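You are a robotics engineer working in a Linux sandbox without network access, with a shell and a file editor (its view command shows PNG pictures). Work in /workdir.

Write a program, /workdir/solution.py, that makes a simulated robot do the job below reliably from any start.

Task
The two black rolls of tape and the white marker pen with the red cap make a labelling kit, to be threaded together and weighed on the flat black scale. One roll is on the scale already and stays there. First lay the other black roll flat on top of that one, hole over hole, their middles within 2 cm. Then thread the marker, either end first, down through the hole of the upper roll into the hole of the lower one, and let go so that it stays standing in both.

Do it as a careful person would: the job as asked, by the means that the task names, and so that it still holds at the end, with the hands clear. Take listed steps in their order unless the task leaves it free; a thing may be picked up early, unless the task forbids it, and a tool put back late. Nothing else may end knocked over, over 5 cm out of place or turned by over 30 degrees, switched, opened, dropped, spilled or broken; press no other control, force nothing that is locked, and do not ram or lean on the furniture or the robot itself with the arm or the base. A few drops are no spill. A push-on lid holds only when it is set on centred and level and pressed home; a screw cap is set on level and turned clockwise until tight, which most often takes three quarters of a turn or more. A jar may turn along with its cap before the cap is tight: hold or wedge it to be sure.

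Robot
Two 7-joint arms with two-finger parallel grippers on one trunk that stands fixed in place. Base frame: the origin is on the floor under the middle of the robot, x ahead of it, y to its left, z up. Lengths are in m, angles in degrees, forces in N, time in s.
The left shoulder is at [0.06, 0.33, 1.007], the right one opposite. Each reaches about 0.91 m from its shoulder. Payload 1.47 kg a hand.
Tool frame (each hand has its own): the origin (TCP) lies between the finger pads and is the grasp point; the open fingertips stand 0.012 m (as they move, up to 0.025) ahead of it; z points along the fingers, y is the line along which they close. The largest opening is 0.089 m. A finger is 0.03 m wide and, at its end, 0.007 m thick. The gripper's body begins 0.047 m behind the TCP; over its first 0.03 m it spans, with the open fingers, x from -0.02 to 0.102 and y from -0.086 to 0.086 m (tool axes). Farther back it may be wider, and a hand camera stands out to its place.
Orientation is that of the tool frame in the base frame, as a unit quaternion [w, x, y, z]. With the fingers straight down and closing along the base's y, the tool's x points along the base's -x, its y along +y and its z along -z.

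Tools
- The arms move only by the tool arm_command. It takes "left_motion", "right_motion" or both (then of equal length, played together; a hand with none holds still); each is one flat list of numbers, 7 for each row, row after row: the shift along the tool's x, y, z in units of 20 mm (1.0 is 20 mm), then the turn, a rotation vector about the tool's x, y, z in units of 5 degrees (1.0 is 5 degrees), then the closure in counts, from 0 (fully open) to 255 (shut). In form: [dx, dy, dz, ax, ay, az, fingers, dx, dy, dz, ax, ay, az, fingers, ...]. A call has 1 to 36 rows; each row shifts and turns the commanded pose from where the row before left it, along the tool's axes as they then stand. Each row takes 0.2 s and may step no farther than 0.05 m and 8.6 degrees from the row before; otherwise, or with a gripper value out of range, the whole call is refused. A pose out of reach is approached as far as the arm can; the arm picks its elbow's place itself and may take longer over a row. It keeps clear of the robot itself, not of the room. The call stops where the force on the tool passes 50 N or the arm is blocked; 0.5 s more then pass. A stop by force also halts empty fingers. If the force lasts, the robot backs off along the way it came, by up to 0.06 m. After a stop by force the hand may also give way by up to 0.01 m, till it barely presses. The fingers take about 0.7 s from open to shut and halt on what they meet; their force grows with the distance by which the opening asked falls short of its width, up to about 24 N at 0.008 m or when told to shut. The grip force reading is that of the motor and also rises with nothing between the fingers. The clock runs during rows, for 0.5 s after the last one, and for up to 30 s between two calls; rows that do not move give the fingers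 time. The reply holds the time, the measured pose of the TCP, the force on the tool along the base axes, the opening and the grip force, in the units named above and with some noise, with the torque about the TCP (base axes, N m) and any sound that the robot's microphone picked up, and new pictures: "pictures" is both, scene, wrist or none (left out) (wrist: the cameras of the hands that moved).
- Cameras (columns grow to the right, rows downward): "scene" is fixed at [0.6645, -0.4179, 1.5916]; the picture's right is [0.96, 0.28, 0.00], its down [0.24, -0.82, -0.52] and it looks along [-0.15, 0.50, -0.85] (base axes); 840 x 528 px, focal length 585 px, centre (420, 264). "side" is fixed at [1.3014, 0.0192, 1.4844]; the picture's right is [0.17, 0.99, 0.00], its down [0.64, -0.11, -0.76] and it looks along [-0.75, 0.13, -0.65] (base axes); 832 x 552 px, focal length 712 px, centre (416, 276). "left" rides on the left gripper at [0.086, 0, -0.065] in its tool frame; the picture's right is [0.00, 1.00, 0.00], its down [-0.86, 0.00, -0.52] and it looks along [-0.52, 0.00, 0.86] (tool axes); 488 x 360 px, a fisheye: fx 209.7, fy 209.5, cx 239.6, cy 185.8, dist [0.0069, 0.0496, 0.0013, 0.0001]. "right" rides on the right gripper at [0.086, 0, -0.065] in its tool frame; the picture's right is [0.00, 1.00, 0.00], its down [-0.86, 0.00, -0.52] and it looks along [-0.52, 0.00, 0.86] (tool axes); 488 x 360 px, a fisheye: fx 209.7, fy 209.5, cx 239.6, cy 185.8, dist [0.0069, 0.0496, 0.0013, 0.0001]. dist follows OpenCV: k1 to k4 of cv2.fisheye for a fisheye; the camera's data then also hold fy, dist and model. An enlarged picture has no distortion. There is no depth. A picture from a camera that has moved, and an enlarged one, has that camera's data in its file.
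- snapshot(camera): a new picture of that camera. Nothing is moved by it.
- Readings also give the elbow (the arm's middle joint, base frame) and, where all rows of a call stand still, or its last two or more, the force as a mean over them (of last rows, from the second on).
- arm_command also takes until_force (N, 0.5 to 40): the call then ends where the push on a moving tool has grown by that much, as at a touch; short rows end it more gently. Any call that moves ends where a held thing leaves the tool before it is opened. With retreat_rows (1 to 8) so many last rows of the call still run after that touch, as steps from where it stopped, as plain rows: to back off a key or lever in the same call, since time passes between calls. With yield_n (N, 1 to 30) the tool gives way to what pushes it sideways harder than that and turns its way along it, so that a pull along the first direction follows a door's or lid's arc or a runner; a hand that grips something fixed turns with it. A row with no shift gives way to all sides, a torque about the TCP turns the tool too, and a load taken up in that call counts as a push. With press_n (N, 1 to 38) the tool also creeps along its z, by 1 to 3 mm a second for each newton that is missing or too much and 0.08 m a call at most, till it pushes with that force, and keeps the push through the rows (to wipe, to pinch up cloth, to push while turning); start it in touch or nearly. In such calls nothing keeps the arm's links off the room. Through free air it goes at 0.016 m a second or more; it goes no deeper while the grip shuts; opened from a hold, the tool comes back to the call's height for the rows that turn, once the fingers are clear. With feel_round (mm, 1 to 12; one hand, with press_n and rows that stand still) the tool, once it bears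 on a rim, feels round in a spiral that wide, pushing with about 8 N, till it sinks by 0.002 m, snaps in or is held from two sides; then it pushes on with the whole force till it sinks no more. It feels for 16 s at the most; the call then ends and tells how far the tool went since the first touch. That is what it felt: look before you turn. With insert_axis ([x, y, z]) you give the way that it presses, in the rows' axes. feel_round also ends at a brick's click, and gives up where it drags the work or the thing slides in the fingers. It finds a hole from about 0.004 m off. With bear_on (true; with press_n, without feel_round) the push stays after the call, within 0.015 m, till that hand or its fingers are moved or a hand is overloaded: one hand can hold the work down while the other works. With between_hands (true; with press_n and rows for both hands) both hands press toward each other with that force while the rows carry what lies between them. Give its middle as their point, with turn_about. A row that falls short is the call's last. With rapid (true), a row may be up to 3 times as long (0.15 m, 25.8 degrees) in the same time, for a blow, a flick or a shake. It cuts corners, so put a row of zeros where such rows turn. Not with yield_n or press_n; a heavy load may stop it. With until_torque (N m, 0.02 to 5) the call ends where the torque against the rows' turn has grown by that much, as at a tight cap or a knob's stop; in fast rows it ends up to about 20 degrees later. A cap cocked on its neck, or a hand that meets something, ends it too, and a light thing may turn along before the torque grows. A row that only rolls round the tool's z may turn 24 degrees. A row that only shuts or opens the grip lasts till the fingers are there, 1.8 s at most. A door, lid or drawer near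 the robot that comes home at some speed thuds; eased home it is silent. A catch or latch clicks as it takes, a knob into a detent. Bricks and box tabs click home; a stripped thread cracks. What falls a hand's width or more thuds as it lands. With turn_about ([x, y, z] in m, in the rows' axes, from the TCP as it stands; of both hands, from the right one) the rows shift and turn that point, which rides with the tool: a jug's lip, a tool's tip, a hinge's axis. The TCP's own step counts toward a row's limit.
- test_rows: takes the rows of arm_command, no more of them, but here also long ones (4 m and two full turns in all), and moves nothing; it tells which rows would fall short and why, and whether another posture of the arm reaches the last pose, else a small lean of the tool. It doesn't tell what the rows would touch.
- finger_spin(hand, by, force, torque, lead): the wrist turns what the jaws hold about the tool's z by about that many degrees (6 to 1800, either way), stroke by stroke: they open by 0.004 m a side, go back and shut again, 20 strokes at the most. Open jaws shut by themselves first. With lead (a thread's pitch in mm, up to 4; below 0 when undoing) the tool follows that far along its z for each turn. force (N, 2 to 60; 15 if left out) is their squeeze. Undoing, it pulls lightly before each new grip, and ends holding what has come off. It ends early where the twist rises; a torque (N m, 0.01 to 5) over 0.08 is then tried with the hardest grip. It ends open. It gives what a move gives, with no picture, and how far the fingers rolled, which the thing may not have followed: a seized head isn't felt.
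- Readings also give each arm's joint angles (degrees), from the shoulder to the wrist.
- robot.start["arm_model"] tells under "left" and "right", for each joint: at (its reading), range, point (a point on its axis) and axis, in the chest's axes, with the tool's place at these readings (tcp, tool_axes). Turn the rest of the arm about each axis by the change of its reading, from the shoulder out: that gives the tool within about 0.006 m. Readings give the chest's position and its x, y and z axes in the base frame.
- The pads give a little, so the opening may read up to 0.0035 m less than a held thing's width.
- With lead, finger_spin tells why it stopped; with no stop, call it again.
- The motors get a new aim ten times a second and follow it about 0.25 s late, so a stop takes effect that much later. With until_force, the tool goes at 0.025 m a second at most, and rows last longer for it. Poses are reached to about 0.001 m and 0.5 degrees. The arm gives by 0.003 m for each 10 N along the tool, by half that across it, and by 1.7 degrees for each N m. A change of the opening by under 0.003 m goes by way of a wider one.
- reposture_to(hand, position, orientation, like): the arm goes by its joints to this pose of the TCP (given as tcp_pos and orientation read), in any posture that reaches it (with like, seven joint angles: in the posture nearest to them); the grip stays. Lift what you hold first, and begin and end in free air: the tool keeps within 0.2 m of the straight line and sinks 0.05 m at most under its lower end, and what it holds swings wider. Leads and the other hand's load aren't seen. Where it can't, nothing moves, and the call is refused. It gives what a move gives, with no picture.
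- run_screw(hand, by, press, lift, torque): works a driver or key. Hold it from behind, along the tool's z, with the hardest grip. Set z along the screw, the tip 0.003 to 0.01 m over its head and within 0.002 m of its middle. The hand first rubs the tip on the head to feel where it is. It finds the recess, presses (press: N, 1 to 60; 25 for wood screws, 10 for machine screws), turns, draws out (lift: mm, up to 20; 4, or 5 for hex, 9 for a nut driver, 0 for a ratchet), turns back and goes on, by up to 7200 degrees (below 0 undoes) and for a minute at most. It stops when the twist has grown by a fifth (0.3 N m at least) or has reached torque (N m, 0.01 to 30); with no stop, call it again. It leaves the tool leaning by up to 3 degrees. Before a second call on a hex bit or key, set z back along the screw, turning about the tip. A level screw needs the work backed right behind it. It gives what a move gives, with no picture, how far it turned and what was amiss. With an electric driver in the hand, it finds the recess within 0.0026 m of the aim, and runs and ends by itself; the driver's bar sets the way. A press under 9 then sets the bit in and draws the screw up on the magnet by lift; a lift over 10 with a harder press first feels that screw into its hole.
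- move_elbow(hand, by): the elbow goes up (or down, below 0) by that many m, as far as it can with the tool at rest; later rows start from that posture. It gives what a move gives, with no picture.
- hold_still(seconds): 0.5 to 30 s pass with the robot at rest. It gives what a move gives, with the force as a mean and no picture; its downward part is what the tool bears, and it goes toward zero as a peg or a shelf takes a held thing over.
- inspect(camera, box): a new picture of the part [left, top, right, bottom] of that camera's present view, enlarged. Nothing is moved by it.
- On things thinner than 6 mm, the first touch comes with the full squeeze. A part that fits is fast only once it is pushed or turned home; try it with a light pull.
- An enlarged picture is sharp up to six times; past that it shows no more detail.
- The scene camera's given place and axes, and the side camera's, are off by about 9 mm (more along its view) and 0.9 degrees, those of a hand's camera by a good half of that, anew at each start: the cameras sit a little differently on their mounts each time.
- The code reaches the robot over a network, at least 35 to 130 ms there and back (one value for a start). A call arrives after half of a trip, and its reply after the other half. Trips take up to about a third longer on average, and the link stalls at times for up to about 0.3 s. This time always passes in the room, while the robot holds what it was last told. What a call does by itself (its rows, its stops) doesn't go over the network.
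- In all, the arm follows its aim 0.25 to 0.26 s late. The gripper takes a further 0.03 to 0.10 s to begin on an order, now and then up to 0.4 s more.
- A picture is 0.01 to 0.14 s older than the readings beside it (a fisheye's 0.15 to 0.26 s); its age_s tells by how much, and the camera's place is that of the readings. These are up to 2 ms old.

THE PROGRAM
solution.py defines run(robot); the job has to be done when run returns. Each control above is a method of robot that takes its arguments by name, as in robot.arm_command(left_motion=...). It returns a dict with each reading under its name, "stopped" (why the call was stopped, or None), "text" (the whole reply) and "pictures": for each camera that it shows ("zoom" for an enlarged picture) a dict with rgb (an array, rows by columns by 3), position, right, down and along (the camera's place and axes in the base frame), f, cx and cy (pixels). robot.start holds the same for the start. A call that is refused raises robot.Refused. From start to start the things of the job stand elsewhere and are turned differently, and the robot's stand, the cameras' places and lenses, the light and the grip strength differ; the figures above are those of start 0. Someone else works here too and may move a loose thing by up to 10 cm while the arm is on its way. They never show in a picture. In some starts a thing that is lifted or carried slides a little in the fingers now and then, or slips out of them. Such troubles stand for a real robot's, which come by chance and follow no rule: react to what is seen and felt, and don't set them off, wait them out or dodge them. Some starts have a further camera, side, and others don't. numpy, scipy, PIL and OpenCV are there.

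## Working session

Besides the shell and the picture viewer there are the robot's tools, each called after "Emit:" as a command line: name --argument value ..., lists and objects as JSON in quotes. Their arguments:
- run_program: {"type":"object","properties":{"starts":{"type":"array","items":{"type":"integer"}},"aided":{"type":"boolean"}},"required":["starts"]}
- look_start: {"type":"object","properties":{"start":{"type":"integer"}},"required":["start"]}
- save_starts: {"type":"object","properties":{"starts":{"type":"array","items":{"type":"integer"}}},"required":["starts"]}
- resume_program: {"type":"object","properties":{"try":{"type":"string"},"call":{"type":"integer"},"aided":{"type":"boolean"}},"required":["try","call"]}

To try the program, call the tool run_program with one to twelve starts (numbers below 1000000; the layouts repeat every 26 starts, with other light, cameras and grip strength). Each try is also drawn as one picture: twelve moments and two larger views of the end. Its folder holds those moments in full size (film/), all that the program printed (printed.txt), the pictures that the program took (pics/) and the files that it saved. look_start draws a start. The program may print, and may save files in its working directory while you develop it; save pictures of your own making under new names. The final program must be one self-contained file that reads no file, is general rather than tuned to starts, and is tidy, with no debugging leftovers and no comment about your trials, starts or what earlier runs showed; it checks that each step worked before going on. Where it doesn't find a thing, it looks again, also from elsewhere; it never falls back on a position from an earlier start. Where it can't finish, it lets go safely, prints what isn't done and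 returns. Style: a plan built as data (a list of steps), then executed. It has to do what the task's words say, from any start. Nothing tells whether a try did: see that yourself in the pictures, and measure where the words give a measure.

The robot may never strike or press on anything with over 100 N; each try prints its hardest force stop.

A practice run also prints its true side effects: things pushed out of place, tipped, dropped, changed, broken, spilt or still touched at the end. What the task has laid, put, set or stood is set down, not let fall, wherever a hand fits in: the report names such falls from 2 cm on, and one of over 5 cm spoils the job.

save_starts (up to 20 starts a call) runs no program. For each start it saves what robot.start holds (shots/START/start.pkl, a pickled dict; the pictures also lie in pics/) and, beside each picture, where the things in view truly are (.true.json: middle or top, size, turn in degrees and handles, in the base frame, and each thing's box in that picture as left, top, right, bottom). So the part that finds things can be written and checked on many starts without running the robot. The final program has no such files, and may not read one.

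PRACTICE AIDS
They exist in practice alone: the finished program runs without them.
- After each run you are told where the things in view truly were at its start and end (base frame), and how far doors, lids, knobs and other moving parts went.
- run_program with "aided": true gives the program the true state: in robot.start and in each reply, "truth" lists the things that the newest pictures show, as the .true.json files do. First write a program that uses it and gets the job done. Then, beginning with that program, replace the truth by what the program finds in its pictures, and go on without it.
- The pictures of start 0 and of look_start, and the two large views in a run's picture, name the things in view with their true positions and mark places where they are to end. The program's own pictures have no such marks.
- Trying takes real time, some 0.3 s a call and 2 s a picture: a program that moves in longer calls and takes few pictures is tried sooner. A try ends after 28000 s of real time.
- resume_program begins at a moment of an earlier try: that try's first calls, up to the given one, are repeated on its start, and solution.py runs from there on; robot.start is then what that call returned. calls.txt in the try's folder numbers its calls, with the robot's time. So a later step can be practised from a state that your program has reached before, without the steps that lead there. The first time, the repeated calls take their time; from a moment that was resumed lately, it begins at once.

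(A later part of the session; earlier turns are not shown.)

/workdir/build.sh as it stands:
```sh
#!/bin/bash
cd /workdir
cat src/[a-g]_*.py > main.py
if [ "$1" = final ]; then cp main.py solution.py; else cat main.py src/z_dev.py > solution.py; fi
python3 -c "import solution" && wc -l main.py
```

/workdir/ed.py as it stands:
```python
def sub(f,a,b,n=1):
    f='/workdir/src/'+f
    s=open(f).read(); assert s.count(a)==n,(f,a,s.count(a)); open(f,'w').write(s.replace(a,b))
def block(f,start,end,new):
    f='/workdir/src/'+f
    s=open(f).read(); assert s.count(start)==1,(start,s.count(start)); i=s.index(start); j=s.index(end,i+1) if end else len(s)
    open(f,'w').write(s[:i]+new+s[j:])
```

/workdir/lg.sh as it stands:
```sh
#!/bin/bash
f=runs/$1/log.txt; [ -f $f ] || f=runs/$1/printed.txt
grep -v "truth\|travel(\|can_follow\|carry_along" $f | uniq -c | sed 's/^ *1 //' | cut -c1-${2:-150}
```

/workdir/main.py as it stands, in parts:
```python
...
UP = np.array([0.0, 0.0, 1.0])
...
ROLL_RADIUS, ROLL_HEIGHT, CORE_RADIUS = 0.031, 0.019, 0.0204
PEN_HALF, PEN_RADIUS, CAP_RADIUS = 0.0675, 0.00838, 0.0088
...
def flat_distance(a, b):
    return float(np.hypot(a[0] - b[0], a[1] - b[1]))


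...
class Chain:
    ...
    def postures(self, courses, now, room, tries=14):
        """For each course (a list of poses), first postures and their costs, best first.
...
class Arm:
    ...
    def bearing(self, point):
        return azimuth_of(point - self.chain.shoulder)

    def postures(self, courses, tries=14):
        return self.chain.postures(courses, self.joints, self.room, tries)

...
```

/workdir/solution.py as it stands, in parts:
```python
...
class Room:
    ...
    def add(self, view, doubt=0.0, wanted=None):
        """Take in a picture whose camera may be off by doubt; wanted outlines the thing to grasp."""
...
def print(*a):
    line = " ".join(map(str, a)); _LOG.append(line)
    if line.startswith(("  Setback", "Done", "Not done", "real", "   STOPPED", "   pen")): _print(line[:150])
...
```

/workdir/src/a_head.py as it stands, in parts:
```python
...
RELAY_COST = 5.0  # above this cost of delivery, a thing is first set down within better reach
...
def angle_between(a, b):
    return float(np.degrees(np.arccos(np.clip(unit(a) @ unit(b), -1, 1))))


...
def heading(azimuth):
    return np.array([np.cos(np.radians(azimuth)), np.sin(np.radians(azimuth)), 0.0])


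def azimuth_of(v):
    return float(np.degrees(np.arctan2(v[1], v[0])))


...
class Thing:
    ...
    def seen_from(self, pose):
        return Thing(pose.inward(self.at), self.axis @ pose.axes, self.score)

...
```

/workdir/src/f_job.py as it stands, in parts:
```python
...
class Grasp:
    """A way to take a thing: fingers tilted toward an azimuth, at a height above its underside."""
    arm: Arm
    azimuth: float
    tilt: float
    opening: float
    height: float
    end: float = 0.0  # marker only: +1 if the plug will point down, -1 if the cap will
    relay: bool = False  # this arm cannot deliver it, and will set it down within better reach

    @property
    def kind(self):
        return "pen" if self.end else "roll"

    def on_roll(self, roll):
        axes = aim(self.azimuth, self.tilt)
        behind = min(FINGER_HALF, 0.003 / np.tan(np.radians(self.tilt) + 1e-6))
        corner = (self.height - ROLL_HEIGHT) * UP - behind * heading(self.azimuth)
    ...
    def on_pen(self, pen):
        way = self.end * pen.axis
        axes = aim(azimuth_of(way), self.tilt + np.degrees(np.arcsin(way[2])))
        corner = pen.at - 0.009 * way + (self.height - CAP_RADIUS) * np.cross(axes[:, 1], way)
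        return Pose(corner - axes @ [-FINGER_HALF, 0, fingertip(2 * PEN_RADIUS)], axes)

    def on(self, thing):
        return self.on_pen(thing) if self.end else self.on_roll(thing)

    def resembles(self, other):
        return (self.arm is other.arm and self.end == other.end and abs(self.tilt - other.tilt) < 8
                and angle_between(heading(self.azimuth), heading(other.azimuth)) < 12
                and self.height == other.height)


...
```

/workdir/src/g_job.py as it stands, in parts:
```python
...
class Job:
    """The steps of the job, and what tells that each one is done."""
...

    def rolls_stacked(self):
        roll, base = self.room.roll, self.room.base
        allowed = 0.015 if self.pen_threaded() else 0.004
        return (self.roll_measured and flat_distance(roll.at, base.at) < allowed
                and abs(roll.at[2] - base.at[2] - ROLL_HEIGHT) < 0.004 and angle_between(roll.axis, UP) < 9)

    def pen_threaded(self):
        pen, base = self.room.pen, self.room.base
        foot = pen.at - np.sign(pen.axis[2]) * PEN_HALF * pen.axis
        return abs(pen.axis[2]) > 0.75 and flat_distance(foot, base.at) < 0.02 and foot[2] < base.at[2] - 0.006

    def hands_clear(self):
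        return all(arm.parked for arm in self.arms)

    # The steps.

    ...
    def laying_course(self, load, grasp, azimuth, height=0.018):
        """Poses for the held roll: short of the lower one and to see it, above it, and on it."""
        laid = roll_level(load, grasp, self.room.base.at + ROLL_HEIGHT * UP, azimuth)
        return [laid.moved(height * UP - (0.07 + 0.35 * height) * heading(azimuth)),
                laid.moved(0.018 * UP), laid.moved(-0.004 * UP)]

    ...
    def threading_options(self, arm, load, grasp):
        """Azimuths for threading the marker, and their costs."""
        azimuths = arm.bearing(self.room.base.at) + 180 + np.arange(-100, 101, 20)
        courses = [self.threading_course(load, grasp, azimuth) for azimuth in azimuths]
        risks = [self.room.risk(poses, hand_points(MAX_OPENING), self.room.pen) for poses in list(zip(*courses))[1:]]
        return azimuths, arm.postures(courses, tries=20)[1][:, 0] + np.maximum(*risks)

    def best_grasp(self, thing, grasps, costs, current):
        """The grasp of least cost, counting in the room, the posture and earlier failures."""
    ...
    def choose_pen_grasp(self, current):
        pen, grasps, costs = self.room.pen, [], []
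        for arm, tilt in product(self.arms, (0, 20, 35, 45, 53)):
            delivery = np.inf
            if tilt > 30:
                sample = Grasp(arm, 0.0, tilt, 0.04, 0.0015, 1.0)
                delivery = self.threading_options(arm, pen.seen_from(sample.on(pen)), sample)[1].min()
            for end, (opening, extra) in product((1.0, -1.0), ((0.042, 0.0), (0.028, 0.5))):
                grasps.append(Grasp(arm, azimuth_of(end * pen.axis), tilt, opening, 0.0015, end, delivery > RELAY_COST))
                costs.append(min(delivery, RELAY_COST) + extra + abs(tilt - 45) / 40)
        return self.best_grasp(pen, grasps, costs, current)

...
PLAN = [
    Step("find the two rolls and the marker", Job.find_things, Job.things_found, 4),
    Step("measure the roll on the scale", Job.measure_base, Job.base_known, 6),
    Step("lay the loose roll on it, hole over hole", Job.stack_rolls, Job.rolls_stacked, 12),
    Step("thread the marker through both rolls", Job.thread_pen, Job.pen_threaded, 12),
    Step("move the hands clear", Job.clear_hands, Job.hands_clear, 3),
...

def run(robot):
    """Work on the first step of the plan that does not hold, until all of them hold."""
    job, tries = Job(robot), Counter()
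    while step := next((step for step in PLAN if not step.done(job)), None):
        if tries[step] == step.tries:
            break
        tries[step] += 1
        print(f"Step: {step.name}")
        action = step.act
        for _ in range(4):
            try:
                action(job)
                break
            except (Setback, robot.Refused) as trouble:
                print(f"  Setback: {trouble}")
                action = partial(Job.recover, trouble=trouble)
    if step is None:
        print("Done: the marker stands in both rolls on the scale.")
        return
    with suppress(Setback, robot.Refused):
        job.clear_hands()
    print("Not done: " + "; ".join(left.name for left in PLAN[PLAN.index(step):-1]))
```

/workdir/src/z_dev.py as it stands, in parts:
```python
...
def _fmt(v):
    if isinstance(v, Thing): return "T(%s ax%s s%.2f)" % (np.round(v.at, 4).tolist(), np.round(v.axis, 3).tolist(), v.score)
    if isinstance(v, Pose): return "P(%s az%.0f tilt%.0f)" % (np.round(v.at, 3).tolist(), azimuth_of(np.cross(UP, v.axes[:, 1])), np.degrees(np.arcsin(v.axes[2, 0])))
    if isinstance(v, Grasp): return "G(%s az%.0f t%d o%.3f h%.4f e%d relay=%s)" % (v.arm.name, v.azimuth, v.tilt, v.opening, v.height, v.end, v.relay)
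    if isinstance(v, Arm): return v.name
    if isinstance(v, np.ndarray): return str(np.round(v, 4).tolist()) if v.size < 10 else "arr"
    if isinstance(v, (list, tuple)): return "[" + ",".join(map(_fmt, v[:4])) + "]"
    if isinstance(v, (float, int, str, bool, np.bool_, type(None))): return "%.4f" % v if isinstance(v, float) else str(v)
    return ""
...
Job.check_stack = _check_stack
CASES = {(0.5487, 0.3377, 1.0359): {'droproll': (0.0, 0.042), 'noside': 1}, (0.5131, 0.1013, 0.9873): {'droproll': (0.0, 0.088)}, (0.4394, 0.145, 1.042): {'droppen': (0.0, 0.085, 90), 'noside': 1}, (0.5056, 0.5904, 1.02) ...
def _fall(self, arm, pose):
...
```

Emit:
run_program --starts '[5,12,14,19,21,25]' --aided true

```text
start 5: the program ran to its end; ended at 210 s after 142 calls; force stops 0; side effects: none; picture: runs/013_start5/film.png
truly, at the start (base frame, m): insulating tape middle [0.645, 0.348, 0.729], turned -139.0 degrees; insulating tape middle [0.718, -0.056, 0.747], turned -90.0 degrees; marker pen middle [0.626, 0.171, 0.729], turned 142.0 degrees; kitchen scale tare button middle [0.614, -0.111, 0.739], slid to -0.0 (shut 0.0, open 0.002); green start button middle [0.85, 0.34, 0.779], slid to -0.0 (shut 0.0, open 0.005); station selector middle [0.85, 0.405, 0.784], turned to 60.0 degrees (shut 0.0, open 120.0); black stop button middle [0.85, 0.28, 0.779], slid to -0.0 (shut 0.0, open 0.005); speed dial middle [0.85, 0.475, 0.784], turned to 60.0 degrees (shut 0.0, open 120.0); direction switch middle [0.85, 0.545, 0.784], turned to 90.0 degrees (shut 0.0, open 90.0)
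truly, at the end (base frame, m): insulating tape middle [0.718, -0.057, 0.766], turned -116.0 degrees; insulating tape middle [0.718, -0.056, 0.747], turned -90.0 degrees; marker pen middle [0.72, -0.058, 0.805], turned -7.0 degrees; kitchen scale tare button middle [0.614, -0.111, 0.739], slid to -0.0 (shut 0.0, open 0.002)
truly, parts that move: kitchen scale tare button slides from 0 (shut) to 2 (open) mm: -0 at the start, -0 to -0 on the way, -0 at the end; green start button slides from 0 (shut) to 5 (open) mm: -0 at the start, -0 to -0 on the way, -0 at the end; station selector turns from 0 (shut) to 120 (open) degrees: 60 at the start, 60 to 60 on the way, 60 at the end; black stop button slides from 0 (shut) to 5 (open) mm: -0 at the start, -0 to -0 on the way, -0 at the end; speed dial turns from 0 (shut) to 120 (open) degrees: 60 at the start, 60 to 60 on the way, 60 at the end; direction switch turns from 0 (shut) to 90 (open) degrees: 90 at the start, 90 to 90 on the way, 90 at the end; red emergency stop slides from 0 (shut) to 8 (open) mm: 0 at the start, 0 to 0 on the way, 0 at the end; main switch turns from 0 (shut) to 90 (open) degrees: 90 at the start, 90 to 90 on the way, 90 at the end
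  Setback INJECTED fall
  Setback: it slipped out of the fingers
   pen T([0.716, -0.0556, 0.8049] ax[-0.046, 0.006, -0.999] s31.76) lean 3
Done: the marker stands in both rolls on the scale.
real 349 s, cpu 47 s, calls 134

start 12: the program ran to its end; ended at 220 s after 132 calls; force stops 0; side effects: none; picture: runs/013_start12/film.png
truly, at the start (base frame, m): insulating tape middle [0.694, 0.106, 0.729], turned 144.0 degrees; insulating tape middle [0.668, -0.234, 0.747], turned -90.0 degrees; marker pen middle [0.529, 0.086, 0.729], turned 113.0 degrees; kitchen scale tare button middle [0.564, -0.289, 0.739], slid to -0.0 (shut 0.0, open 0.002); black stop button middle [0.8, 0.23, 0.779], slid to -0.0 (shut 0.0, open 0.005); green start button middle [0.8, 0.29, 0.779], slid to -0.0 (shut 0.0, open 0.005); kitchen scale middle [0.65, -0.234, 0.729], turned -90.0 degrees; number five board carrier middle [0.815, -0.034, 0.733], turned 0.0 degrees; station selector middle [0.8, 0.355, 0.784], turned to 60.0 degrees (shut 0.0, open 120.0); red emergency stop middle [0.895, 0.235, 0.799], slid to 0.0 (shut 0.0, open 0.008)
truly, at the end (base frame, m): insulating tape middle [0.669, -0.232, 0.766], turned 145.0 degrees; insulating tape middle [0.668, -0.234, 0.747], turned -90.0 degrees; marker pen middle [0.67, -0.235, 0.805], turned -17.0 degrees; kitchen scale tare button middle [0.564, -0.289, 0.739], slid to -0.0 (shut 0.0, open 0.002); paint brush middle [0.535, 0.78, 0.728], turned -86.0 degrees; kitchen scale middle [0.65, -0.234, 0.729], turned -90.0 degrees
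truly, parts that move: kitchen scale tare button slides from 0 (shut) to 2 (open) mm: -0 at the start, -0 to -0 on the way, -0 at the end; black stop button slides from 0 (shut) to 5 (open) mm: -0 at the start, -0 to -0 on the way, -0 at the end; green start button slides from 0 (shut) to 5 (open) mm: -0 at the start, -0 to -0 on the way, -0 at the end; station selector turns from 0 (shut) to 120 (open) degrees: 60 at the start, 60 to 60 on the way, 60 at the end; red emergency stop slides from 0 (shut) to 8 (open) mm: 0 at the start, 0 to 0 on the way, 0 at the end; speed dial turns from 0 (shut) to 120 (open) degrees: 60 at the start, 60 to 60 on the way, 60 at the end; left near clamp jaw slides from 0 (shut) to 60 (open) mm: 0.3 at the start, 0.3 to 0.3 on the way, 0.3 at the end; direction switch turns from 0 (shut) to 90 (open) degrees: 90 at the start, 90 to 90 on the way, 90 at the end
  Setback INJECTED fall
  Setback: it slipped out of the fingers
   pen T([0.6675, -0.2327, 0.804] ax[-0.037, 0.012, -0.999] s35.12) lean 2
Done: the marker stands in both rolls on the scale.
real 345 s, cpu 51 s, calls 132

start 14: the program ran to its end; ended at 187 s after 114 calls; force stops 0; side effects: none; picture: runs/013_start14/film.png
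truly, at the start (base frame, m): insulating tape middle [0.52, 0.056, 0.729], turned 120.0 degrees; insulating tape middle [0.668, -0.238, 0.747], turned -90.0 degrees; marker pen middle [0.674, -0.003, 0.729], turned -1.0 degrees; kitchen scale tare button middle [0.564, -0.293, 0.739], slid to -0.0 (shut 0.0, open 0.002); kitchen scale middle [0.65, -0.238, 0.729], turned -90.0 degrees
truly, at the end (base frame, m): insulating tape middle [0.669, -0.24, 0.766], turned 104.0 degrees; insulating tape middle [0.669, -0.238, 0.747], turned -90.0 degrees; marker pen middle [0.668, -0.24, 0.805], turned 122.0 degrees; kitchen scale tare button middle [0.564, -0.293, 0.739], slid to -0.0 (shut 0.0, open 0.002); kitchen scale middle [0.65, -0.238, 0.729], turned -90.0 degrees; paint brush middle [0.535, 0.78, 0.728], turned -86.0 degrees
truly, parts that move: kitchen scale tare button slides from 0 (shut) to 2 (open) mm: -0 at the start, -0 to -0 on the way, -0 at the end; right near clamp jaw slides from 0 (shut) to 60 (open) mm: 0.3 at the start, 0.3 to 0.3 on the way, 0.3 at the end; black stop button slides from 0 (shut) to 5 (open) mm: -0 at the start, -0 to -0 on the way, -0 at the end; green start button slides from 0 (shut) to 5 (open) mm: -0 at the start, -0 to -0 on the way, -0 at the end; station selector turns from 0 (shut) to 120 (open) degrees: 60 at the start, 60 to 60 on the way, 60 at the end; red emergency stop slides from 0 (shut) to 8 (open) mm: 0 at the start, 0 to 0 on the way, 0 at the end; left near clamp jaw slides from 0 (shut) to 60 (open) mm: 0.3 at the start, 0.3 to 0.3 on the way, 0.3 at the end
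  Setback INJECTED fall
  Setback: it slipped out of the fingers
   pen T([0.6734, -0.2404, 0.8071] ax[-0.089, 0.074, 0.993] s18.31) lean 7
Done: the marker stands in both rolls on the scale.
real 303 s, cpu 46 s, calls 114

start 19: the program ran to its end; ended at 188 s after 117 calls; force stops 0; side effects: none; picture: runs/013_start19/film.png
truly, at the start (base frame, m): insulating tape middle [0.777, -0.021, 0.729], turned 26.0 degrees; insulating tape middle [0.718, -0.253, 0.747], turned -90.0 degrees; marker pen middle [0.647, -0.118, 0.729], turned 18.0 degrees; kitchen scale tare button middle [0.614, -0.308, 0.739], slid to -0.0 (shut 0.0, open 0.002); paint brush middle [0.585, 0.78, 0.728], turned -86.0 degrees; kitchen scale middle [0.7, -0.253, 0.729], turned -90.0 degrees; main switch middle [0.85, 0.565, 0.784], turned to 90.0 degrees (shut 0.0, open 90.0); direction switch middle [0.85, 0.495, 0.784], turned to 90.0 degrees (shut 0.0, open 90.0); right clamp valve middle [0.85, 0.695, 0.784], turned to 0.0 degrees (shut 0.0, open 90.0); speed dial middle [0.85, 0.425, 0.784], turned to 60.0 degrees (shut 0.0, open 120.0)
truly, at the end (base frame, m): insulating tape middle [0.719, -0.253, 0.766], turned 30.0 degrees; insulating tape middle [0.718, -0.253, 0.747], turned -90.0 degrees; marker pen middle [0.719, -0.251, 0.805], turned -25.0 degrees; kitchen scale tare button middle [0.614, -0.308, 0.739], slid to -0.0 (shut 0.0, open 0.002)
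truly, parts that move: kitchen scale tare button slides from 0 (shut) to 2 (open) mm: -0 at the start, -0 to -0 on the way, -0 at the end; main switch turns from 0 (shut) to 90 (open) degrees: 90 at the start, 90 to 90 on the way, 90 at the end; direction switch turns from 0 (shut) to 90 (open) degrees: 90 at the start, 90 to 90 on the way, 90 at the end; right clamp valve turns from 0 (shut) to 90 (open) degrees: 0 at the start, 0 to 0 on the way, 0 at the end; speed dial turns from 0 (shut) to 120 (open) degrees: 60 at the start, 60 to 60 on the way, 60 at the end; right near clamp jaw slides from 0 (shut) to 60 (open) mm: 0.3 at the start, 0.3 to 0.3 on the way, 0.3 at the end; black stop button slides from 0 (shut) to 5 (open) mm: -0 at the start, -0 to -0 on the way, -0 at the end; red emergency stop slides from 0 (shut) to 8 (open) mm: 0 at the start, 0 to 0 on the way, 0 at the end
  Setback INJECTED fall
  Setback: it slipped out of the fingers
   pen T([0.7204, -0.255, 0.8069] ax[-0.026, 0.08, 0.996] s23.53) lean 5
Done: the marker stands in both rolls on the scale.
real 308 s, cpu 44 s, calls 117

start 21: the program ran to its end; ended at 444 s after 276 calls; force stops 0; side effects: none; picture: runs/013_start21/film.png
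truly, at the start (base frame, m): insulating tape middle [0.571, 0.132, 0.729], turned 132.0 degrees; insulating tape middle [0.668, -0.218, 0.747], turned -90.0 degrees; marker pen middle [0.667, 0.055, 0.729], turned -87.0 degrees; kitchen scale tare button middle [0.564, -0.273, 0.739], slid to -0.0 (shut 0.0, open 0.002); kitchen scale middle [0.65, -0.218, 0.729], turned -90.0 degrees
truly, at the end (base frame, m): insulating tape middle [0.671, -0.218, 0.766], turned 139.0 degrees; insulating tape middle [0.672, -0.219, 0.747], turned -90.0 degrees; marker pen middle [0.668, -0.164, 0.747], turned -179.0 degrees; kitchen scale tare button middle [0.564, -0.273, 0.739], slid to -0.0 (shut 0.0, open 0.002); paint brush middle [0.535, 0.78, 0.728], turned -86.0 degrees; kitchen scale middle [0.65, -0.218, 0.729], turned -90.0 degrees
truly, parts that move: kitchen scale tare button slides from 0 (shut) to 2 (open) mm: -0 at the start, -0 to -0 on the way, -0 at the end; black stop button slides from 0 (shut) to 5 (open) mm: -0 at the start, -0 to -0 on the way, -0 at the end; green start button slides from 0 (shut) to 5 (open) mm: -0 at the start, -0 to -0 on the way, -0 at the end; station selector turns from 0 (shut) to 120 (open) degrees: 60 at the start, 60 to 60 on the way, 60 at the end; red emergency stop slides from 0 (shut) to 8 (open) mm: 0 at the start, 0 to 0 on the way, 0 at the end; direction switch turns from 0 (shut) to 90 (open) degrees: 90 at the start, 90 to 90 on the way, 90 at the end; main switch turns from 0 (shut) to 90 (open) degrees: 90 at the start, 90 to 90 on the way, 90 at the end; left near clamp jaw slides from 0 (shut) to 60 (open) mm: 0.3 at the start, 0.3 to 0.3 on the way, 0.3 at the end
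  Setback: the roll has been moved
  Setback INJECTED fall
  Setback: it slipped out of the fingers
  Setback: the fingers met something on the way down
  Setback: the fingers met something on the way down
  Setback: the fingers met something on the way down
  Setback: the fingers met something on the way down
  Setback: the fingers met something on the way down
  Setback: the fingers met something on the way down
  Setback: the fingers met something on the way down
  Setback: the fingers met something on the way down
  Setback: the fingers met something on the way down
  Setback: the fingers met something on the way down
  Setback: the fingers met something on the way down
Not done: thread the marker through both rolls
real 636 s, cpu 120 s, calls 274

start 25: the program ran to its end; ended at 219 s after 129 calls; force stops 0; side effects: none; picture: runs/013_start25/film.png
truly, at the start (base frame, m): insulating tape middle [0.598, 0.065, 0.729], turned 57.0 degrees; insulating tape middle [0.668, -0.271, 0.747], turned -90.0 degrees; marker pen middle [0.666, -0.028, 0.729], turned -12.0 degrees; kitchen scale tare button middle [0.564, -0.326, 0.739], slid to -0.0 (shut 0.0, open 0.002); kitchen scale middle [0.65, -0.271, 0.729], turned -90.0 degrees; black stop button middle [0.8, 0.23, 0.779], slid to -0.0 (shut 0.0, open 0.005); green start button middle [0.8, 0.29, 0.779], slid to -0.0 (shut 0.0, open 0.005)
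truly, at the end (base frame, m): insulating tape middle [0.721, -0.237, 0.766], turned 28.0 degrees; insulating tape middle [0.721, -0.238, 0.747], turned -92.0 degrees; marker pen middle [0.722, -0.236, 0.805], turned -57.0 degrees; kitchen scale tare button middle [0.564, -0.326, 0.739], slid to -0.0 (shut 0.0, open 0.002); kitchen scale middle [0.65, -0.271, 0.729], turned -90.0 degrees; paint brush middle [0.535, 0.78, 0.728], turned -86.0 degrees
truly, parts that move: kitchen scale tare button slides from 0 (shut) to 2 (open) mm: -0 at the start, -0 to -0 on the way, -0 at the end; black stop button slides from 0 (shut) to 5 (open) mm: -0 at the start, -0 to -0 on the way, -0 at the end; green start button slides from 0 (shut) to 5 (open) mm: -0 at the start, -0 to -0 on the way, -0 at the end; right near clamp jaw slides from 0 (shut) to 60 (open) mm: 0.3 at the start, 0.3 to 0.3 on the way, 0.3 at the end; red emergency stop slides from 0 (shut) to 8 (open) mm: 0 at the start, 0 to 0 on the way, 0 at the end; station selector turns from 0 (shut) to 120 (open) degrees: 60 at the start, 60 to 60 on the way, 60 at the end; speed dial turns from 0 (shut) to 120 (open) degrees: 60 at the start, 60 to 60 on the way, 60 at the end
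  Setback: a roll is not where it was
  Setback INJECTED fall
  Setback: it slipped out of the fingers
   pen T([0.7209, -0.2363, 0.8059] ax[-0.01, 0.008, 1.0] s38.21) lean 1
Done: the marker stands in both rolls on the scale.
real 342 s, cpu 50 s, calls 129
```

```bash
cd /workdir && python3 - <<'E'
from ed import *
sub('f_job.py','''    relay: bool = False  # this arm cannot deliver it, and will set it down within better reach
''','''    offset: float = 0.0  # marker only: from its middle toward the end that will point up
    relay: bool = False  # this arm cannot deliver it, and will set it down within better reach
''')
sub('f_job.py','corner = pen.at - 0.009 * way','corner = pen.at - self.offset * way')
sub('f_job.py','''        return (self.arm is other.arm and self.end == other.end and abs(self.tilt - other.tilt) < 8
                and angle_between(heading(self.azimuth), heading(other.azimuth)) < 12
                and self.height == other.height)''','''        return ((self.arm, self.height, self.end, self.offset) == (other.arm, other.height, other.end, other.offset)
                and abs(self.tilt - other.tilt) < 8
                and angle_between(heading(self.azimuth), heading(other.azimuth)) < 12)''')
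block('g_job.py','''        for arm, tilt in product(self.arms, (0, 20, 35, 45, 53)):''','''        return self.best_grasp(pen''','''        for arm, tilt, offset in product(self.arms, (0, 20, 35, 45, 53), (0.009, 0.038)):
            sample, delivery = Grasp(arm, 0.0, tilt, 0.04, 0.0015, 1.0, offset), np.inf
            if tilt > 30:
                delivery = self.threading_options(arm, pen.seen_from(sample.on(pen)), sample)[1].min()
            for end, (opening, extra) in product((1.0, -1.0), ((0.042, 0.0), (0.028, 0.5))):
                grasps.append(replace(sample, azimuth=azimuth_of(end * pen.axis), opening=opening, end=end,
                                      relay=delivery > RELAY_COST))
                costs.append(min(delivery, RELAY_COST) + extra + abs(tilt - 45) / 40 + 70 * offset)
''')
sub('z_dev.py','e%d relay=%s)" % (v.arm.name, v.azimuth, v.tilt, v.opening, v.height, v.end, v.relay)','e%d off%.3f relay=%s)" % (v.arm.name, v.azimuth, v.tilt, v.opening, v.height, v.end, v.offset, v.relay)')
E
sed -i "s/{'blind': 1, 'droppen': (0.0, 0.052, 0)}/{'droppen': (0.0, 0.052, 0)}/; s/{'droppen': (0.0, 0.085, 90), 'noside': 1}/{'droppen': (0.0, 0.105, 0)}/; s/{'droppen': (-0.01, 0.05, 80)}/{'droppen': (-0.045, 0.02, 90)}/" src/z_dev.py; ./build.sh; for r in 013_start5 013_start12 013_start14 013_start19; do grep -A6 "Setback: it slipped" runs/$r/log.txt | grep "truth\|study" | cut -c1-170; done; ./lg.sh 013_start21 130 | head -12
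```

```text
1625 main.py
      truth [('ins', [0.718, -0.006, 0.759], 23, -135.0), ('ins', [0.718, -0.056, 0.747], 0, -90.0), ('mar', [0.626, 0.171, 0.729], 0, 142.0)]
   [ 97.0] study() -> T([0.7187, -0.0017, 0.7679] ax[0.024, 0.387, 0.922] s1.00)
      truth [('ins', [0.664, -0.127, 0.74], 21, 147.0), ('ins', [0.668, -0.234, 0.747], 0, -90.0), ('mar', [0.529, 0.086, 0.729], 0, 113.0)]
   [ 81.7] study() -> T([0.6641, -0.1234, 0.7495] ax[0.005, 0.348, 0.938] s1.00)
      truth [('ins', [0.669, -0.24, 0.766], 0, 104.0), ('ins', [0.669, -0.238, 0.747], 0, -90.0), ('mar', [0.572, -0.095, 0.728], 162, 55.0)]
   [128.6] study() -> T([0.5728, -0.0959, 0.7295] ax[-0.575, -0.818, 0.0] s48.72)
      truth [('ins', [0.719, -0.253, 0.766], 0, 30.0), ('ins', [0.718, -0.253, 0.747], 0, -90.0), ('mar', [0.643, -0.104, 0.73], 54, 35.0)]
   [126.5] study() -> T([0.6423, -0.1036, 0.7288] ax[-0.819, -0.574, 0.0] s54.92)
Step: find the two rolls and the marker
Step: measure the roll on the scale
   [ 34.6] solve_mount() -> [[0.001, 0.0042, 0.0045, -0.0037, 0.002, 0.0054],[0.6683, -0.2182, 0.7569],0.0001]
   [ 34.6] calibrate() -> [0.6683, -0.2182, 0.7569]
Step: lay the loose roll on it, hole over hole
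   [ 34.6] best_grasp() -> G(right az42 t15 o0.076 h0.0020 e0 relay=False)
   [ 45.7] study() -> T([0.5714, 0.1318, 0.7407] ax[0.0, 0.0, 1.0] s1.00)
   [ 45.7] best_grasp() -> G(right az42 t15 o0.076 h0.0020 e0 relay=False)
   [ 55.4] roll_near() -> None
   [ 55.4] second_look() -> None
  Setback: the roll has been moved
Step: lay the loose roll on it, hole over hole
```

Emit:
run_program --starts '[14,19,21]' --aided true

```text
start 14: the program ran to its end; ended at 216 s after 128 calls; force stops 0; side effects: none; picture: runs/014_start14/film.png
truly, at the start (base frame, m): insulating tape middle [0.52, 0.056, 0.729], turned 120.0 degrees; insulating tape middle [0.668, -0.238, 0.747], turned -90.0 degrees; marker pen middle [0.674, -0.003, 0.729], turned -1.0 degrees; kitchen scale tare button middle [0.564, -0.293, 0.739], slid to -0.0 (shut 0.0, open 0.002); kitchen scale middle [0.65, -0.238, 0.729], turned -90.0 degrees
truly, at the end (base frame, m): insulating tape middle [0.669, -0.238, 0.766], turned 113.0 degrees; insulating tape middle [0.669, -0.238, 0.747], turned -90.0 degrees; marker pen middle [0.668, -0.238, 0.805], turned 45.0 degrees; kitchen scale tare button middle [0.564, -0.293, 0.739], slid to -0.0 (shut 0.0, open 0.002); paint brush middle [0.535, 0.78, 0.728], turned -86.0 degrees; kitchen scale middle [0.65, -0.238, 0.729], turned -90.0 degrees
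truly, parts that move: kitchen scale tare button slides from 0 (shut) to 2 (open) mm: -0 at the start, -0 to -0 on the way, -0 at the end; right near clamp jaw slides from 0 (shut) to 60 (open) mm: 0.3 at the start, 0.3 to 0.3 on the way, 0.3 at the end; black stop button slides from 0 (shut) to 5 (open) mm: -0 at the start, -0 to -0 on the way, -0 at the end; green start button slides from 0 (shut) to 5 (open) mm: -0 at the start, -0 to -0 on the way, -0 at the end; station selector turns from 0 (shut) to 120 (open) degrees: 60 at the start, 60 to 60 on the way, 60 at the end; red emergency stop slides from 0 (shut) to 8 (open) mm: 0 at the start, 0 to 0 on the way, 0 at the end; speed dial turns from 0 (shut) to 120 (open) degrees: 60 at the start, 60 to 60 on the way, 60 at the end; left near clamp jaw slides from 0 (shut) to 60 (open) mm: 0.3 at the start, 0.3 to 0.3 on the way, 0.3 at the end
  Setback: the roll has been moved
  Setback INJECTED fall
  Setback: it slipped out of the fingers
   pen T([0.6673, -0.24, 0.8064] ax[0.013, 0.013, 1.0] s34.24) lean 1
Done: the marker stands in both rolls on the scale.
real 321 s, cpu 72 s, calls 128

start 19: the program ran to its end; ended at 660 s after 482 calls; force stops 0; side effects: marker on the floor; picture: runs/014_start19/film.png
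truly, at the start (base frame, m): insulating tape middle [0.777, -0.021, 0.729], turned 26.0 degrees; insulating tape middle [0.718, -0.253, 0.747], turned -90.0 degrees; marker pen middle [0.647, -0.118, 0.729], turned 18.0 degrees; kitchen scale tare button middle [0.614, -0.308, 0.739], slid to -0.0 (shut 0.0, open 0.002); paint brush middle [0.585, 0.78, 0.728], turned -86.0 degrees; kitchen scale middle [0.7, -0.253, 0.729], turned -90.0 degrees; main switch middle [0.85, 0.565, 0.784], turned to 90.0 degrees (shut 0.0, open 90.0); direction switch middle [0.85, 0.495, 0.784], turned to 90.0 degrees (shut 0.0, open 90.0); right clamp valve middle [0.85, 0.695, 0.784], turned to 0.0 degrees (shut 0.0, open 90.0); speed dial middle [0.85, 0.425, 0.784], turned to 60.0 degrees (shut 0.0, open 120.0)
truly, at the end (base frame, m): insulating tape middle [0.645, -0.211, 0.766], turned 27.0 degrees; insulating tape middle [0.645, -0.21, 0.747], turned -90.0 degrees; marker pen middle [0.322, -0.191, 0.01], turned 131.0 degrees; kitchen scale tare button middle [0.614, -0.308, 0.739], slid to -0.0 (shut 0.0, open 0.002)
truly, parts that move: kitchen scale tare button slides from 0 (shut) to 2 (open) mm: -0 at the start, -0 to -0 on the way, -0 at the end; main switch turns from 0 (shut) to 90 (open) degrees: 90 at the start, 90 to 90 on the way, 90 at the end; direction switch turns from 0 (shut) to 90 (open) degrees: 90 at the start, 90 to 90 on the way, 90 at the end; right clamp valve turns from 0 (shut) to 90 (open) degrees: 0 at the start, 0 to 0 on the way, 0 at the end; speed dial turns from 0 (shut) to 120 (open) degrees: 60 at the start, 60 to 60 on the way, 60 at the end; right near clamp jaw slides from 0 (shut) to 60 (open) mm: 0.3 at the start, 0.3 to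 0.3 on the way, 0.3 at the end; green start button slides from 0 (shut) to 5 (open) mm: -0 at the start, -0 to -0 on the way, -0 at the end; black stop button slides from 0 (shut) to 5 (open) mm: -0 at the start, -0 to -0 on the way, -0 at the end
  Setback: a roll is not where it was
  Setback INJECTED fall
  Setback: it slipped out of the fingers
  Setback: the pen is nowhere to be seen
  Setback: the pen is nowhere to be seen
  Setback: the pen is nowhere to be seen
  Setback: the pen is nowhere to be seen
  Setback: the pen is nowhere to be seen
  Setback: the pen is nowhere to be seen
  Setback: the pen is nowhere to be seen
  Setback: the pen is nowhere to be seen
  Setback: the pen is nowhere to be seen
  Setback: the pen is nowhere to be seen
  Setback: the pen is nowhere to be seen
Not done: thread the marker through both rolls
real 973 s, cpu 143 s, calls 482

start 21: the program ran to its end; ended at 375 s after 212 calls; force stops 0; side effects: none; picture: runs/014_start21/film.png
truly, at the start (base frame, m): insulating tape middle [0.571, 0.132, 0.729], turned 132.0 degrees; insulating tape middle [0.668, -0.218, 0.747], turned -90.0 degrees; marker pen middle [0.667, 0.055, 0.729], turned -87.0 degrees; kitchen scale tare button middle [0.564, -0.273, 0.739], slid to -0.0 (shut 0.0, open 0.002); kitchen scale middle [0.65, -0.218, 0.729], turned -90.0 degrees
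truly, at the end (base frame, m): insulating tape middle [0.599, -0.215, 0.766], turned 109.0 degrees; insulating tape middle [0.599, -0.214, 0.747], turned -89.0 degrees; marker pen middle [0.601, -0.214, 0.805], turned -63.0 degrees; kitchen scale tare button middle [0.564, -0.273, 0.739], slid to -0.0 (shut 0.0, open 0.002); paint brush middle [0.535, 0.78, 0.728], turned -86.0 degrees; kitchen scale middle [0.65, -0.218, 0.729], turned -90.0 degrees
truly, parts that move: kitchen scale tare button slides from 0 (shut) to 2 (open) mm: -0 at the start, -0 to -0 on the way, -0 at the end; black stop button slides from 0 (shut) to 5 (open) mm: -0 at the start, -0 to -0 on the way, -0 at the end; green start button slides from 0 (shut) to 5 (open) mm: -0 at the start, -0 to -0 on the way, -0 at the end; station selector turns from 0 (shut) to 120 (open) degrees: 60 at the start, 60 to 60 on the way, 60 at the end; red emergency stop slides from 0 (shut) to 8 (open) mm: 0 at the start, 0 to 0 on the way, 0 at the end; speed dial turns from 0 (shut) to 120 (open) degrees: 60 at the start, 60 to 60 on the way, 60 at the end; direction switch turns from 0 (shut) to 90 (open) degrees: 90 at the start, 90 to 90 on the way, 90 at the end; main switch turns from 0 (shut) to 90 (open) degrees: 90 at the start, 90 to 90 on the way, 90 at the end
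  Setback: a roll is not where it was
   STOPPED call 97 stopped (left hand): the held thing left the tool; the commanded pose is now the measured one
  Setback: it slipped out of the fingers
   STOPPED call 116 stopped in row 6 (left hand): the held thing left the tool; the commanded pose is now the measured one
  Setback: it slipped out of the fingers
  Setback: it slipped out of the fingers
   STOPPED call 135 stopped in row 1 (left hand): the held thing left the tool; the commanded pose is now the measured one
   STOPPED call 153 stopped in row 6 (left hand): the held thing left the tool; the commanded pose is now the measured one
  Setback: it slipped out of the fingers
   STOPPED call 169 stopped in row 5 (left hand): the held thing left the tool; the commanded pose is now the measured one
  Setback: it slipped out of the fingers
   pen T([0.5966, -0.2139, 0.8049] ax[0.032, -0.005, 0.999] s39.69) lean 2
Done: the marker stands in both rolls on the scale.
real 522 s, cpu 100 s, calls 212
```

```bash
cd /workdir && grep -v "can_follow\|carry_along\|second_look" runs/014_start21/log.txt | sed -n '/Step: thread/,$p' | sed "s/\[('ins.*('mar/('mar/" | cut -c1-150; ./lg.sh 014_start14 140 | tail -16
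```

```text
Step: thread the marker through both rolls
   [127.0] best_grasp() -> G(left az-89 t45 o0.042 h0.0015 e-1 off0.038 relay=False)
   [135.6] travel([P([0.617, 0.087, 0.88] az-24 tilt20)]) -> None left q[-29, 36, 59, 110, -50, 38, 32] w0.0890 z0.8801
   [136.7] study() -> T([0.6689, 0.0554, 0.7288] ax[-0.036, 0.999, 0.0] s52.18)
   [136.7] best_grasp() -> G(left az-88 t45 o0.042 h0.0015 e-1 off0.009 relay=False)
   [146.1] travel([P([0.668, 0.072, 0.86] az-88 tilt45)]) -> None left q[-35, 62, 64, 92, -13, 41, -73] w0.0890 z0.8599
   [154.0] lower() -> False left q[-30, 73, 58, 90, -16, 33, -78] w0.0415 z0.7500
   STOPPED call 97 stopped (left hand): the held thing left the tool; the commanded pose is now the measured one
   NOTE reposture_to ['heard: thud'] ['stopped', 'text', 't', 'chest position', 'chest axes', 'heard', 'stopped (left hand)', 'truth', 'pictures']
   [161.2] travel RAISED Slipped('it slipped out of the fingers')
  Setback: it slipped out of the fingers
Step: thread the marker through both rolls
   [163.3] best_grasp() -> G(left az0 t45 o0.042 h0.0015 e1 off0.009 relay=False)
   [172.7] travel([P([0.596, 0.041, 0.88] az-28 tilt20)]) -> None left q[-25, 36, 60, 110, -51, 39, 33] w0.0890 z0.8789
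      truth ('mar', [0.659, 0.041, 0.729], 18, -90.0)]
   [173.8] study() -> T([0.661, 0.0419, 0.7288] ax[0.006, 1.0, 0.0] s50.26)
   [173.8] best_grasp() -> G(left az-90 t45 o0.042 h0.0015 e-1 off0.009 relay=False)
   [183.3] travel([P([0.661, 0.058, 0.86] az-90 tilt45)]) -> None left q[-33, 62, 64, 92, -12, 42, -75] w0.0890 z0.8599
   [192.1] lower() -> False left q[-29, 72, 57, 89, -14, 34, -80] w0.0416 z0.7485
   STOPPED call 116 stopped in row 6 (left hand): the held thing left the tool; the commanded pose is now the measured one
  Setback: it slipped out of the fingers
Step: thread the marker through both rolls
   [200.3] best_grasp() -> G(left az0 t45 o0.042 h0.0015 e1 off0.009 relay=False)
   [210.3] travel([P([0.61, 0.083, 0.88] az-24 tilt20)]) -> None left q[-29, 35, 60, 111, -50, 38, 32] w0.0890 z0.8797
      truth ('mar', [0.653, 0.073, 0.728], 54, -87.0)]
   [211.4] study() -> T([0.6547, 0.0739, 0.7288] ax[-0.049, 0.999, 0.0] s53.42)
   [211.4] best_grasp() -> G(left az-87 t45 o0.042 h0.0015 e-1 off0.009 relay=False)
   [220.7] travel([P([0.654, 0.09, 0.86] az-87 tilt45)]) -> None left q[-40, 62, 67, 98, -16, 39, -72] w0.0890 z0.8607
   [228.4] lower() -> False left q[-35, 72, 59, 96, -19, 32, -77] w0.0420 z0.7495
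  Setback: it slipped out of the fingers
   STOPPED call 135 stopped in row 1 (left hand): the held thing left the tool; the commanded pose is now the measured one
Step: thread the marker through both rolls
   [236.7] best_grasp() -> G(left az0 t35 o0.042 h0.0015 e1 off0.009 relay=False)
   [244.8] travel([P([0.6, 0.112, 0.88] az-22 tilt20)]) -> None left q[-35, 32, 62, 116, -49, 36, 33] w0.0889 z0.8798
      truth ('mar', [0.656, 0.073, 0.728], 54, -87.0)]
   [245.9] study() -> T([0.6578, 0.0741, 0.7288] ax[-0.047, 0.999, 0.0] s54.29)
   [245.9] best_grasp() -> G(left az-87 t45 o0.042 h0.0015 e-1 off0.009 relay=False)
   [253.4] travel([P([0.657, 0.09, 0.86] az-87 tilt45)]) -> None left q[-40, 62, 67, 97, -15, 40, -72] w0.0889 z0.8608
   [261.2] lower() -> False left q[-35, 73, 59, 95, -18, 32, -78] w0.0415 z0.7494
   STOPPED call 153 stopped in row 6 (left hand): the held thing left the tool; the commanded pose is now the measured one
  Setback: it slipped out of the fingers
Step: thread the marker through both rolls
   [269.2] best_grasp() -> G(left az0 t35 o0.042 h0.0015 e1 off0.009 relay=False)
   [277.6] travel([P([0.603, 0.112, 0.88] az-22 tilt20)]) -> None left q[-36, 33, 62, 115, -49, 36, 33] w0.0889 z0.8791
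      truth ('mar', [0.656, 0.086, 0.728], 54, -88.0)]
   [278.7] study() -> T([0.6573, 0.0864, 0.7288] ax[-0.024, 1.0, 0.0] s54.28)
   [278.7] best_grasp() -> G(left az-89 t35 o0.042 h0.0015 e-1 off0.009 relay=False)
   [285.1] travel([P([0.657, 0.098, 0.861] az-89 tilt35)]) -> None left q[-35, 57, 63, 94, -20, 46, -66] w0.0889 z0.8605
   [293.5] lower() -> False left q[-30, 66, 55, 93, -24, 36, -70] w0.0416 z0.7509
   STOPPED call 169 stopped in row 5 (left hand): the held thing left the tool; the commanded pose is now the measured one
  Setback: it slipped out of the fingers
Step: thread the marker through both rolls
   [300.7] best_grasp() -> G(left az0 t35 o0.042 h0.0015 e1 off0.009 relay=False)
   [308.4] travel([P([0.603, 0.118, 0.88] az-21 tilt20)]) -> None left q[-36, 32, 62, 116, -48, 36, 33] w0.0889 z0.8794
      truth ('mar', [0.657, 0.086, 0.728], 54, -89.0)]
   [309.5] study() -> T([0.6585, 0.0862, 0.7288] ax[-0.017, 1.0, 0.0] s54.97)
   [309.5] best_grasp() -> G(left az-89 t45 o0.042 h0.0015 e-1 off0.009 relay=False)
   [317.6] travel([P([0.658, 0.103, 0.86] az-89 tilt45)]) -> None left q[-40, 63, 67, 96, -15, 42, -75] w0.0889 z0.8603
   [326.0] lower() -> False left q[-36, 72, 59, 94, -18, 35, -80] w0.0414 z0.7507
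      truth ('mar', [0.657, 0.086, 0.856], 53, -88.0)]
   [332.9] held_pen() -> T([0.6584, 0.086, 0.8572] ax[-0.019, 1.0, 0.001] s38.51)
   [338.8] travel([P([0.577, -0.211, 0.905] az175 tilt-45)]) -> None left q[18, 57, 58, 78, -97, 66, -87] w0.0168 z0.9051
      truth ('mar', [0.601, -0.213, 0.887], 92, -13.0)]
   [340.0] held_pen() -> T([0.5996, -0.2133, 0.8861] ax[-0.056, 0.003, 0.998] s42.48)
   [340.0] roll_near() -> T([0.599, -0.2138, 0.7752] ax[0.0, 0.0, 1.0] s1.00)
   [343.5] aim_pen() -> None
   [349.5] lower() -> True left q[20, 64, 55, 76, -100, 63, -84] w0.0168 z0.8263
      truth ('mar', [0.601, -0.214, 0.805], 90, -63.0)]
   [358.3] standing_pen() -> T([0.5966, -0.2139, 0.8049] ax[0.032, -0.005, 0.999] s39.69)
   pen T([0.5966, -0.2139, 0.8049] ax[0.032, -0.005, 0.999] s39.69) lean 2
Step: move the hands clear
   [374.5] travel([P([0.36, 0.53, 1.037] az0 tilt0)]) -> None left q[-8, -25, -21, 128, -9, 76, -25] w0.0888 z1.0364
Done: the marker stands in both rolls on the scale.
real 522 s, cpu 100 s, calls 212
   [156.1] second_look() -> T([0.6628, -0.1323, 0.7291] ax[-1.0, 0.005, 0.0] s47.23)
   [161.6] lower() -> True right q[-2, 39, 22, 111, -124, 26, 127] w0.0275 z0.7531
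   [168.8] held_pen() -> T([0.6616, -0.1332, 0.8584] ax[-1.0, 0.012, 0.01] s36.46)
   [176.8] held_pen() -> T([0.6664, -0.2398, 0.8907] ax[-0.029, -0.021, 0.999] s39.02)
   [176.8] roll_near() -> T([0.6688, -0.2372, 0.7768] ax[0.0, 0.0, 1.0] s1.00)
   [180.6] held_pen() -> T([0.6716, -0.235, 0.8713] ax[0.024, 0.027, 0.999] s39.83)
   [180.6] roll_near() -> T([0.6691, -0.2371, 0.7767] ax[0.0, 0.0, 1.0] s1.00)
   [184.3] held_pen() -> T([0.6696, -0.2385, 0.8729] ax[0.001, 0.005, 1.0] s39.95)
   [184.3] roll_near() -> T([0.6691, -0.237, 0.7767] ax[0.0, 0.0, 1.0] s1.00)
   [188.1] aim_pen() -> None
   [194.2] lower() -> True right q[-23, 28, 27, 117, 74, 21, 62] w0.0166 z0.8212
   [202.3] standing_pen() -> T([0.6673, -0.24, 0.8064] ax[0.013, 0.013, 1.0] s34.24)
   pen T([0.6673, -0.24, 0.8064] ax[0.013, 0.013, 1.0] s34.24) lean 1
Step: move the hands clear
Done: the marker stands in both rolls on the scale.
real 321 s, cpu 72 s, calls 128
```

```bash
cd /workdir && python3 - <<'E'
from ed import *
sub('g_job.py','Job.rolls_stacked, 12)','Job.rolls_stacked, 16)')
sub('g_job.py','Job.pen_threaded, 12)','Job.pen_threaded, 16)')
E
./build.sh final; awk 'length>120{print FILENAME": "FNR": "length}' src/[a-g]_*.py; python3 - <<'E'
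import ast,re,collections
s=open('/workdir/solution.py').read(); t=ast.parse(s)
words=collections.Counter(re.findall(r'\w+',s))
names=set()
for n in ast.walk(t):
    if isinstance(n,(ast.FunctionDef,ast.ClassDef)): names.add(n.name)
    if isinstance(n,ast.alias): names.add((n.asname or n.name))
    if isinstance(n,ast.Name) and isinstance(n.ctx,ast.Store): names.add(n.id)
    if isinstance(n,ast.Attribute) and isinstance(n.ctx,ast.Store): names.add(n.attr)
print([n for n in names if words[n]==1])
for f in ast.walk(t):
    if isinstance(f,ast.FunctionDef):
        st={n.id for n in ast.walk(f) if isinstance(n,ast.Name) and isinstance(n.ctx,ast.Store)}|{a.arg for a in f.args.args}
        ld={n.id for n in ast.walk(f) if isinstance(n,ast.Name) and isinstance(n.ctx,ast.Load)}
        if st-ld-{'_','self'}: print(f.name,st-ld-{'_','self'})
E
awk 'length>120' solution.py; sed -n '14,40p' solution.py
```

```text
1625 main.py
src/c_fit.py: 63: 121
src/g_job.py: 123: 122
src/g_job.py: 127: 123
['run']
        edges += [(middles[:, None] + along * stations[None, :, None] + radius * way, way, red) for way in (side, -side)]
            courses = [self.laying_course(load, sample, arm.bearing(self.room.base.at) + twist) for twist in twists[1::2]]
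                grasps.append(Grasp(arm, arm.bearing(roll.at) + twist, tilt, opening, height, relay=delivery > RELAY_COST))
import numpy as np
from scipy.optimize import least_squares
from scipy.spatial.transform import Rotation

UP = np.array([0.0, 0.0, 1.0])

# The things (m).
ROLL_RADIUS, ROLL_HEIGHT, CORE_RADIUS = 0.031, 0.019, 0.0204
PEN_HALF, PEN_RADIUS, CAP_RADIUS = 0.0675, 0.00838, 0.0088
CAP_EDGE, BAND_EDGE, PLUG_EDGE = -0.0206, -0.0178, 0.0597  # from the middle, away from the cap
SCALE_HEIGHT, SCALE_RADIUS = 0.018, 0.16
BENCH_GUESS = 0.72  # only serves the first look, which measures the height

# The hand, in its tool frame (m).
MAX_OPENING, FINGER_HALF = 0.089, 0.015
CAMERA_AT = np.array([0.086, 0.0, -0.065])
CAMERA_ALONG = np.array([-0.5175, 0.0, 0.8557])

TRAVEL_HEIGHT, OVER_PEN_HEIGHT = 0.11, 0.18  # above the bench, before and after the marker stands
SHOULDER_ROOM = 0.42  # until the bench has been seen, the hands go no farther out to the right than this
EDGE_MARGIN = 0.14  # a load is carried this far inside the bench's front edge where possible
FOLDED_ELBOW = np.radians(141)  # bent more than this, the arm is too near itself to change its posture
PEN_PROOF = 17.0  # edge evidence needed to believe in a fitted marker
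RELAY_COST = 5.0  # above this cost of delivery, a thing is first set down within better reach


class Setback(Exception):
```

```bash
cd /workdir && python3 - <<'E'
from ed import *
sub('c_fit.py','''        edges += [(middles[:, None] + along * stations[None, :, None] + radius * way, way, red) for way in (side, -side)]
''','''        centres = middles[:, None] + along * stations[None, :, None]
        edges += [(centres + radius * way, way, red) for way in (side, -side)]
''')
g='g_job.py'
sub(g,'''            courses = [self.laying_course(load, sample, arm.bearing(self.room.base.at) + twist) for twist in twists[1::2]]
            laying = arm.postures(courses, tries=8)[1][:, 0]
''','''            azimuths = arm.bearing(self.room.base.at) + twists[1::2]
            laying = arm.postures([self.laying_course(load, sample, azimuth) for azimuth in azimuths], tries=8)[1][:, 0]
''')
sub(g,'''                grasps.append(Grasp(arm, arm.bearing(roll.at) + twist, tilt, opening, height, relay=delivery > RELAY_COST))
''','''                grasps.append(Grasp(arm, arm.bearing(roll.at) + twist, tilt, opening, height,
                                    relay=delivery > RELAY_COST))
''')
block(g,'    def rolls_stacked(self):','    def hands_clear','''    def rolls_stacked(self):
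        if not self.roll_measured:
            return False
        roll, base = self.room.roll, self.room.base
        return (flat_distance(roll.at, base.at) < 0.004 and abs(roll.at[2] - base.at[2] - ROLL_HEIGHT) < 0.004
                and angle_between(roll.axis, UP) < 9)

    def pen_threaded(self):
        if not self.rolls_stacked():
            return False
        pen, base = self.room.pen, self.room.base
        foot = pen.at - np.sign(pen.axis[2]) * PEN_HALF * pen.axis
        return abs(pen.axis[2]) > 0.75 and flat_distance(foot, base.at) < 0.02 and foot[2] < base.at[2] - 0.006

''')
block(g,'def run(robot):',None,'''def attempt(job, step):
    """Try a step once; after a setback, get the hands empty and off the bench again."""
    print(f"Step: {step.name}")
    action = step.act
    for _ in range(4):
        try:
            return action(job)
        except (Setback, job.robot.Refused) as trouble:
            print(f"  Setback: {trouble}")
            action = partial(Job.recover, trouble=trouble)


def run(robot):
    """Work on the first step of the plan that does not hold, until all of them hold."""
    job, tries = Job(robot), Counter()
    while (left := [step for step in PLAN if not step.done(job)]) and tries[left[0]] < left[0].tries:
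        tries[left[0]] += 1
        attempt(job, left[0])
    if left:
        attempt(job, PLAN[-1])
        print("Not done: " + "; ".join(step.name for step in PLAN if not step.done(job)))
    else:
        print("Done: the marker stands in both rolls on the scale.")
''')
E
python3 - <<'E'
import re
s=open('/workdir/src/z_dev.py').read()
s=re.sub(r'(?m)^CASES = .*$','CASES = {}',s); open('/workdir/src/z_dev.py','w').write(s)
E
./build.sh; awk 'length>120' main.py; sed -n '/^class Job/,/# The steps/p' main.py | head -20
```

```text
1631 main.py
class Job:
    """The steps of the job, and what tells that each one is done."""

    def __init__(self, robot):
        self.robot, self.room = robot, Room()
        self.arms = [Arm(robot, name, self.room) for name in ("right", "left")]
        self.eyes = Eyes(robot, self.room, self.arms)
        self.located = self.base_measured = self.roll_measured = False
        self.grasp, self.spoilt = None, []

    # What is known to be done.

    def things_found(self):
        return self.located

    def base_known(self):
        return self.base_measured

    def rolls_stacked(self):
        if not self.roll_measured:
```

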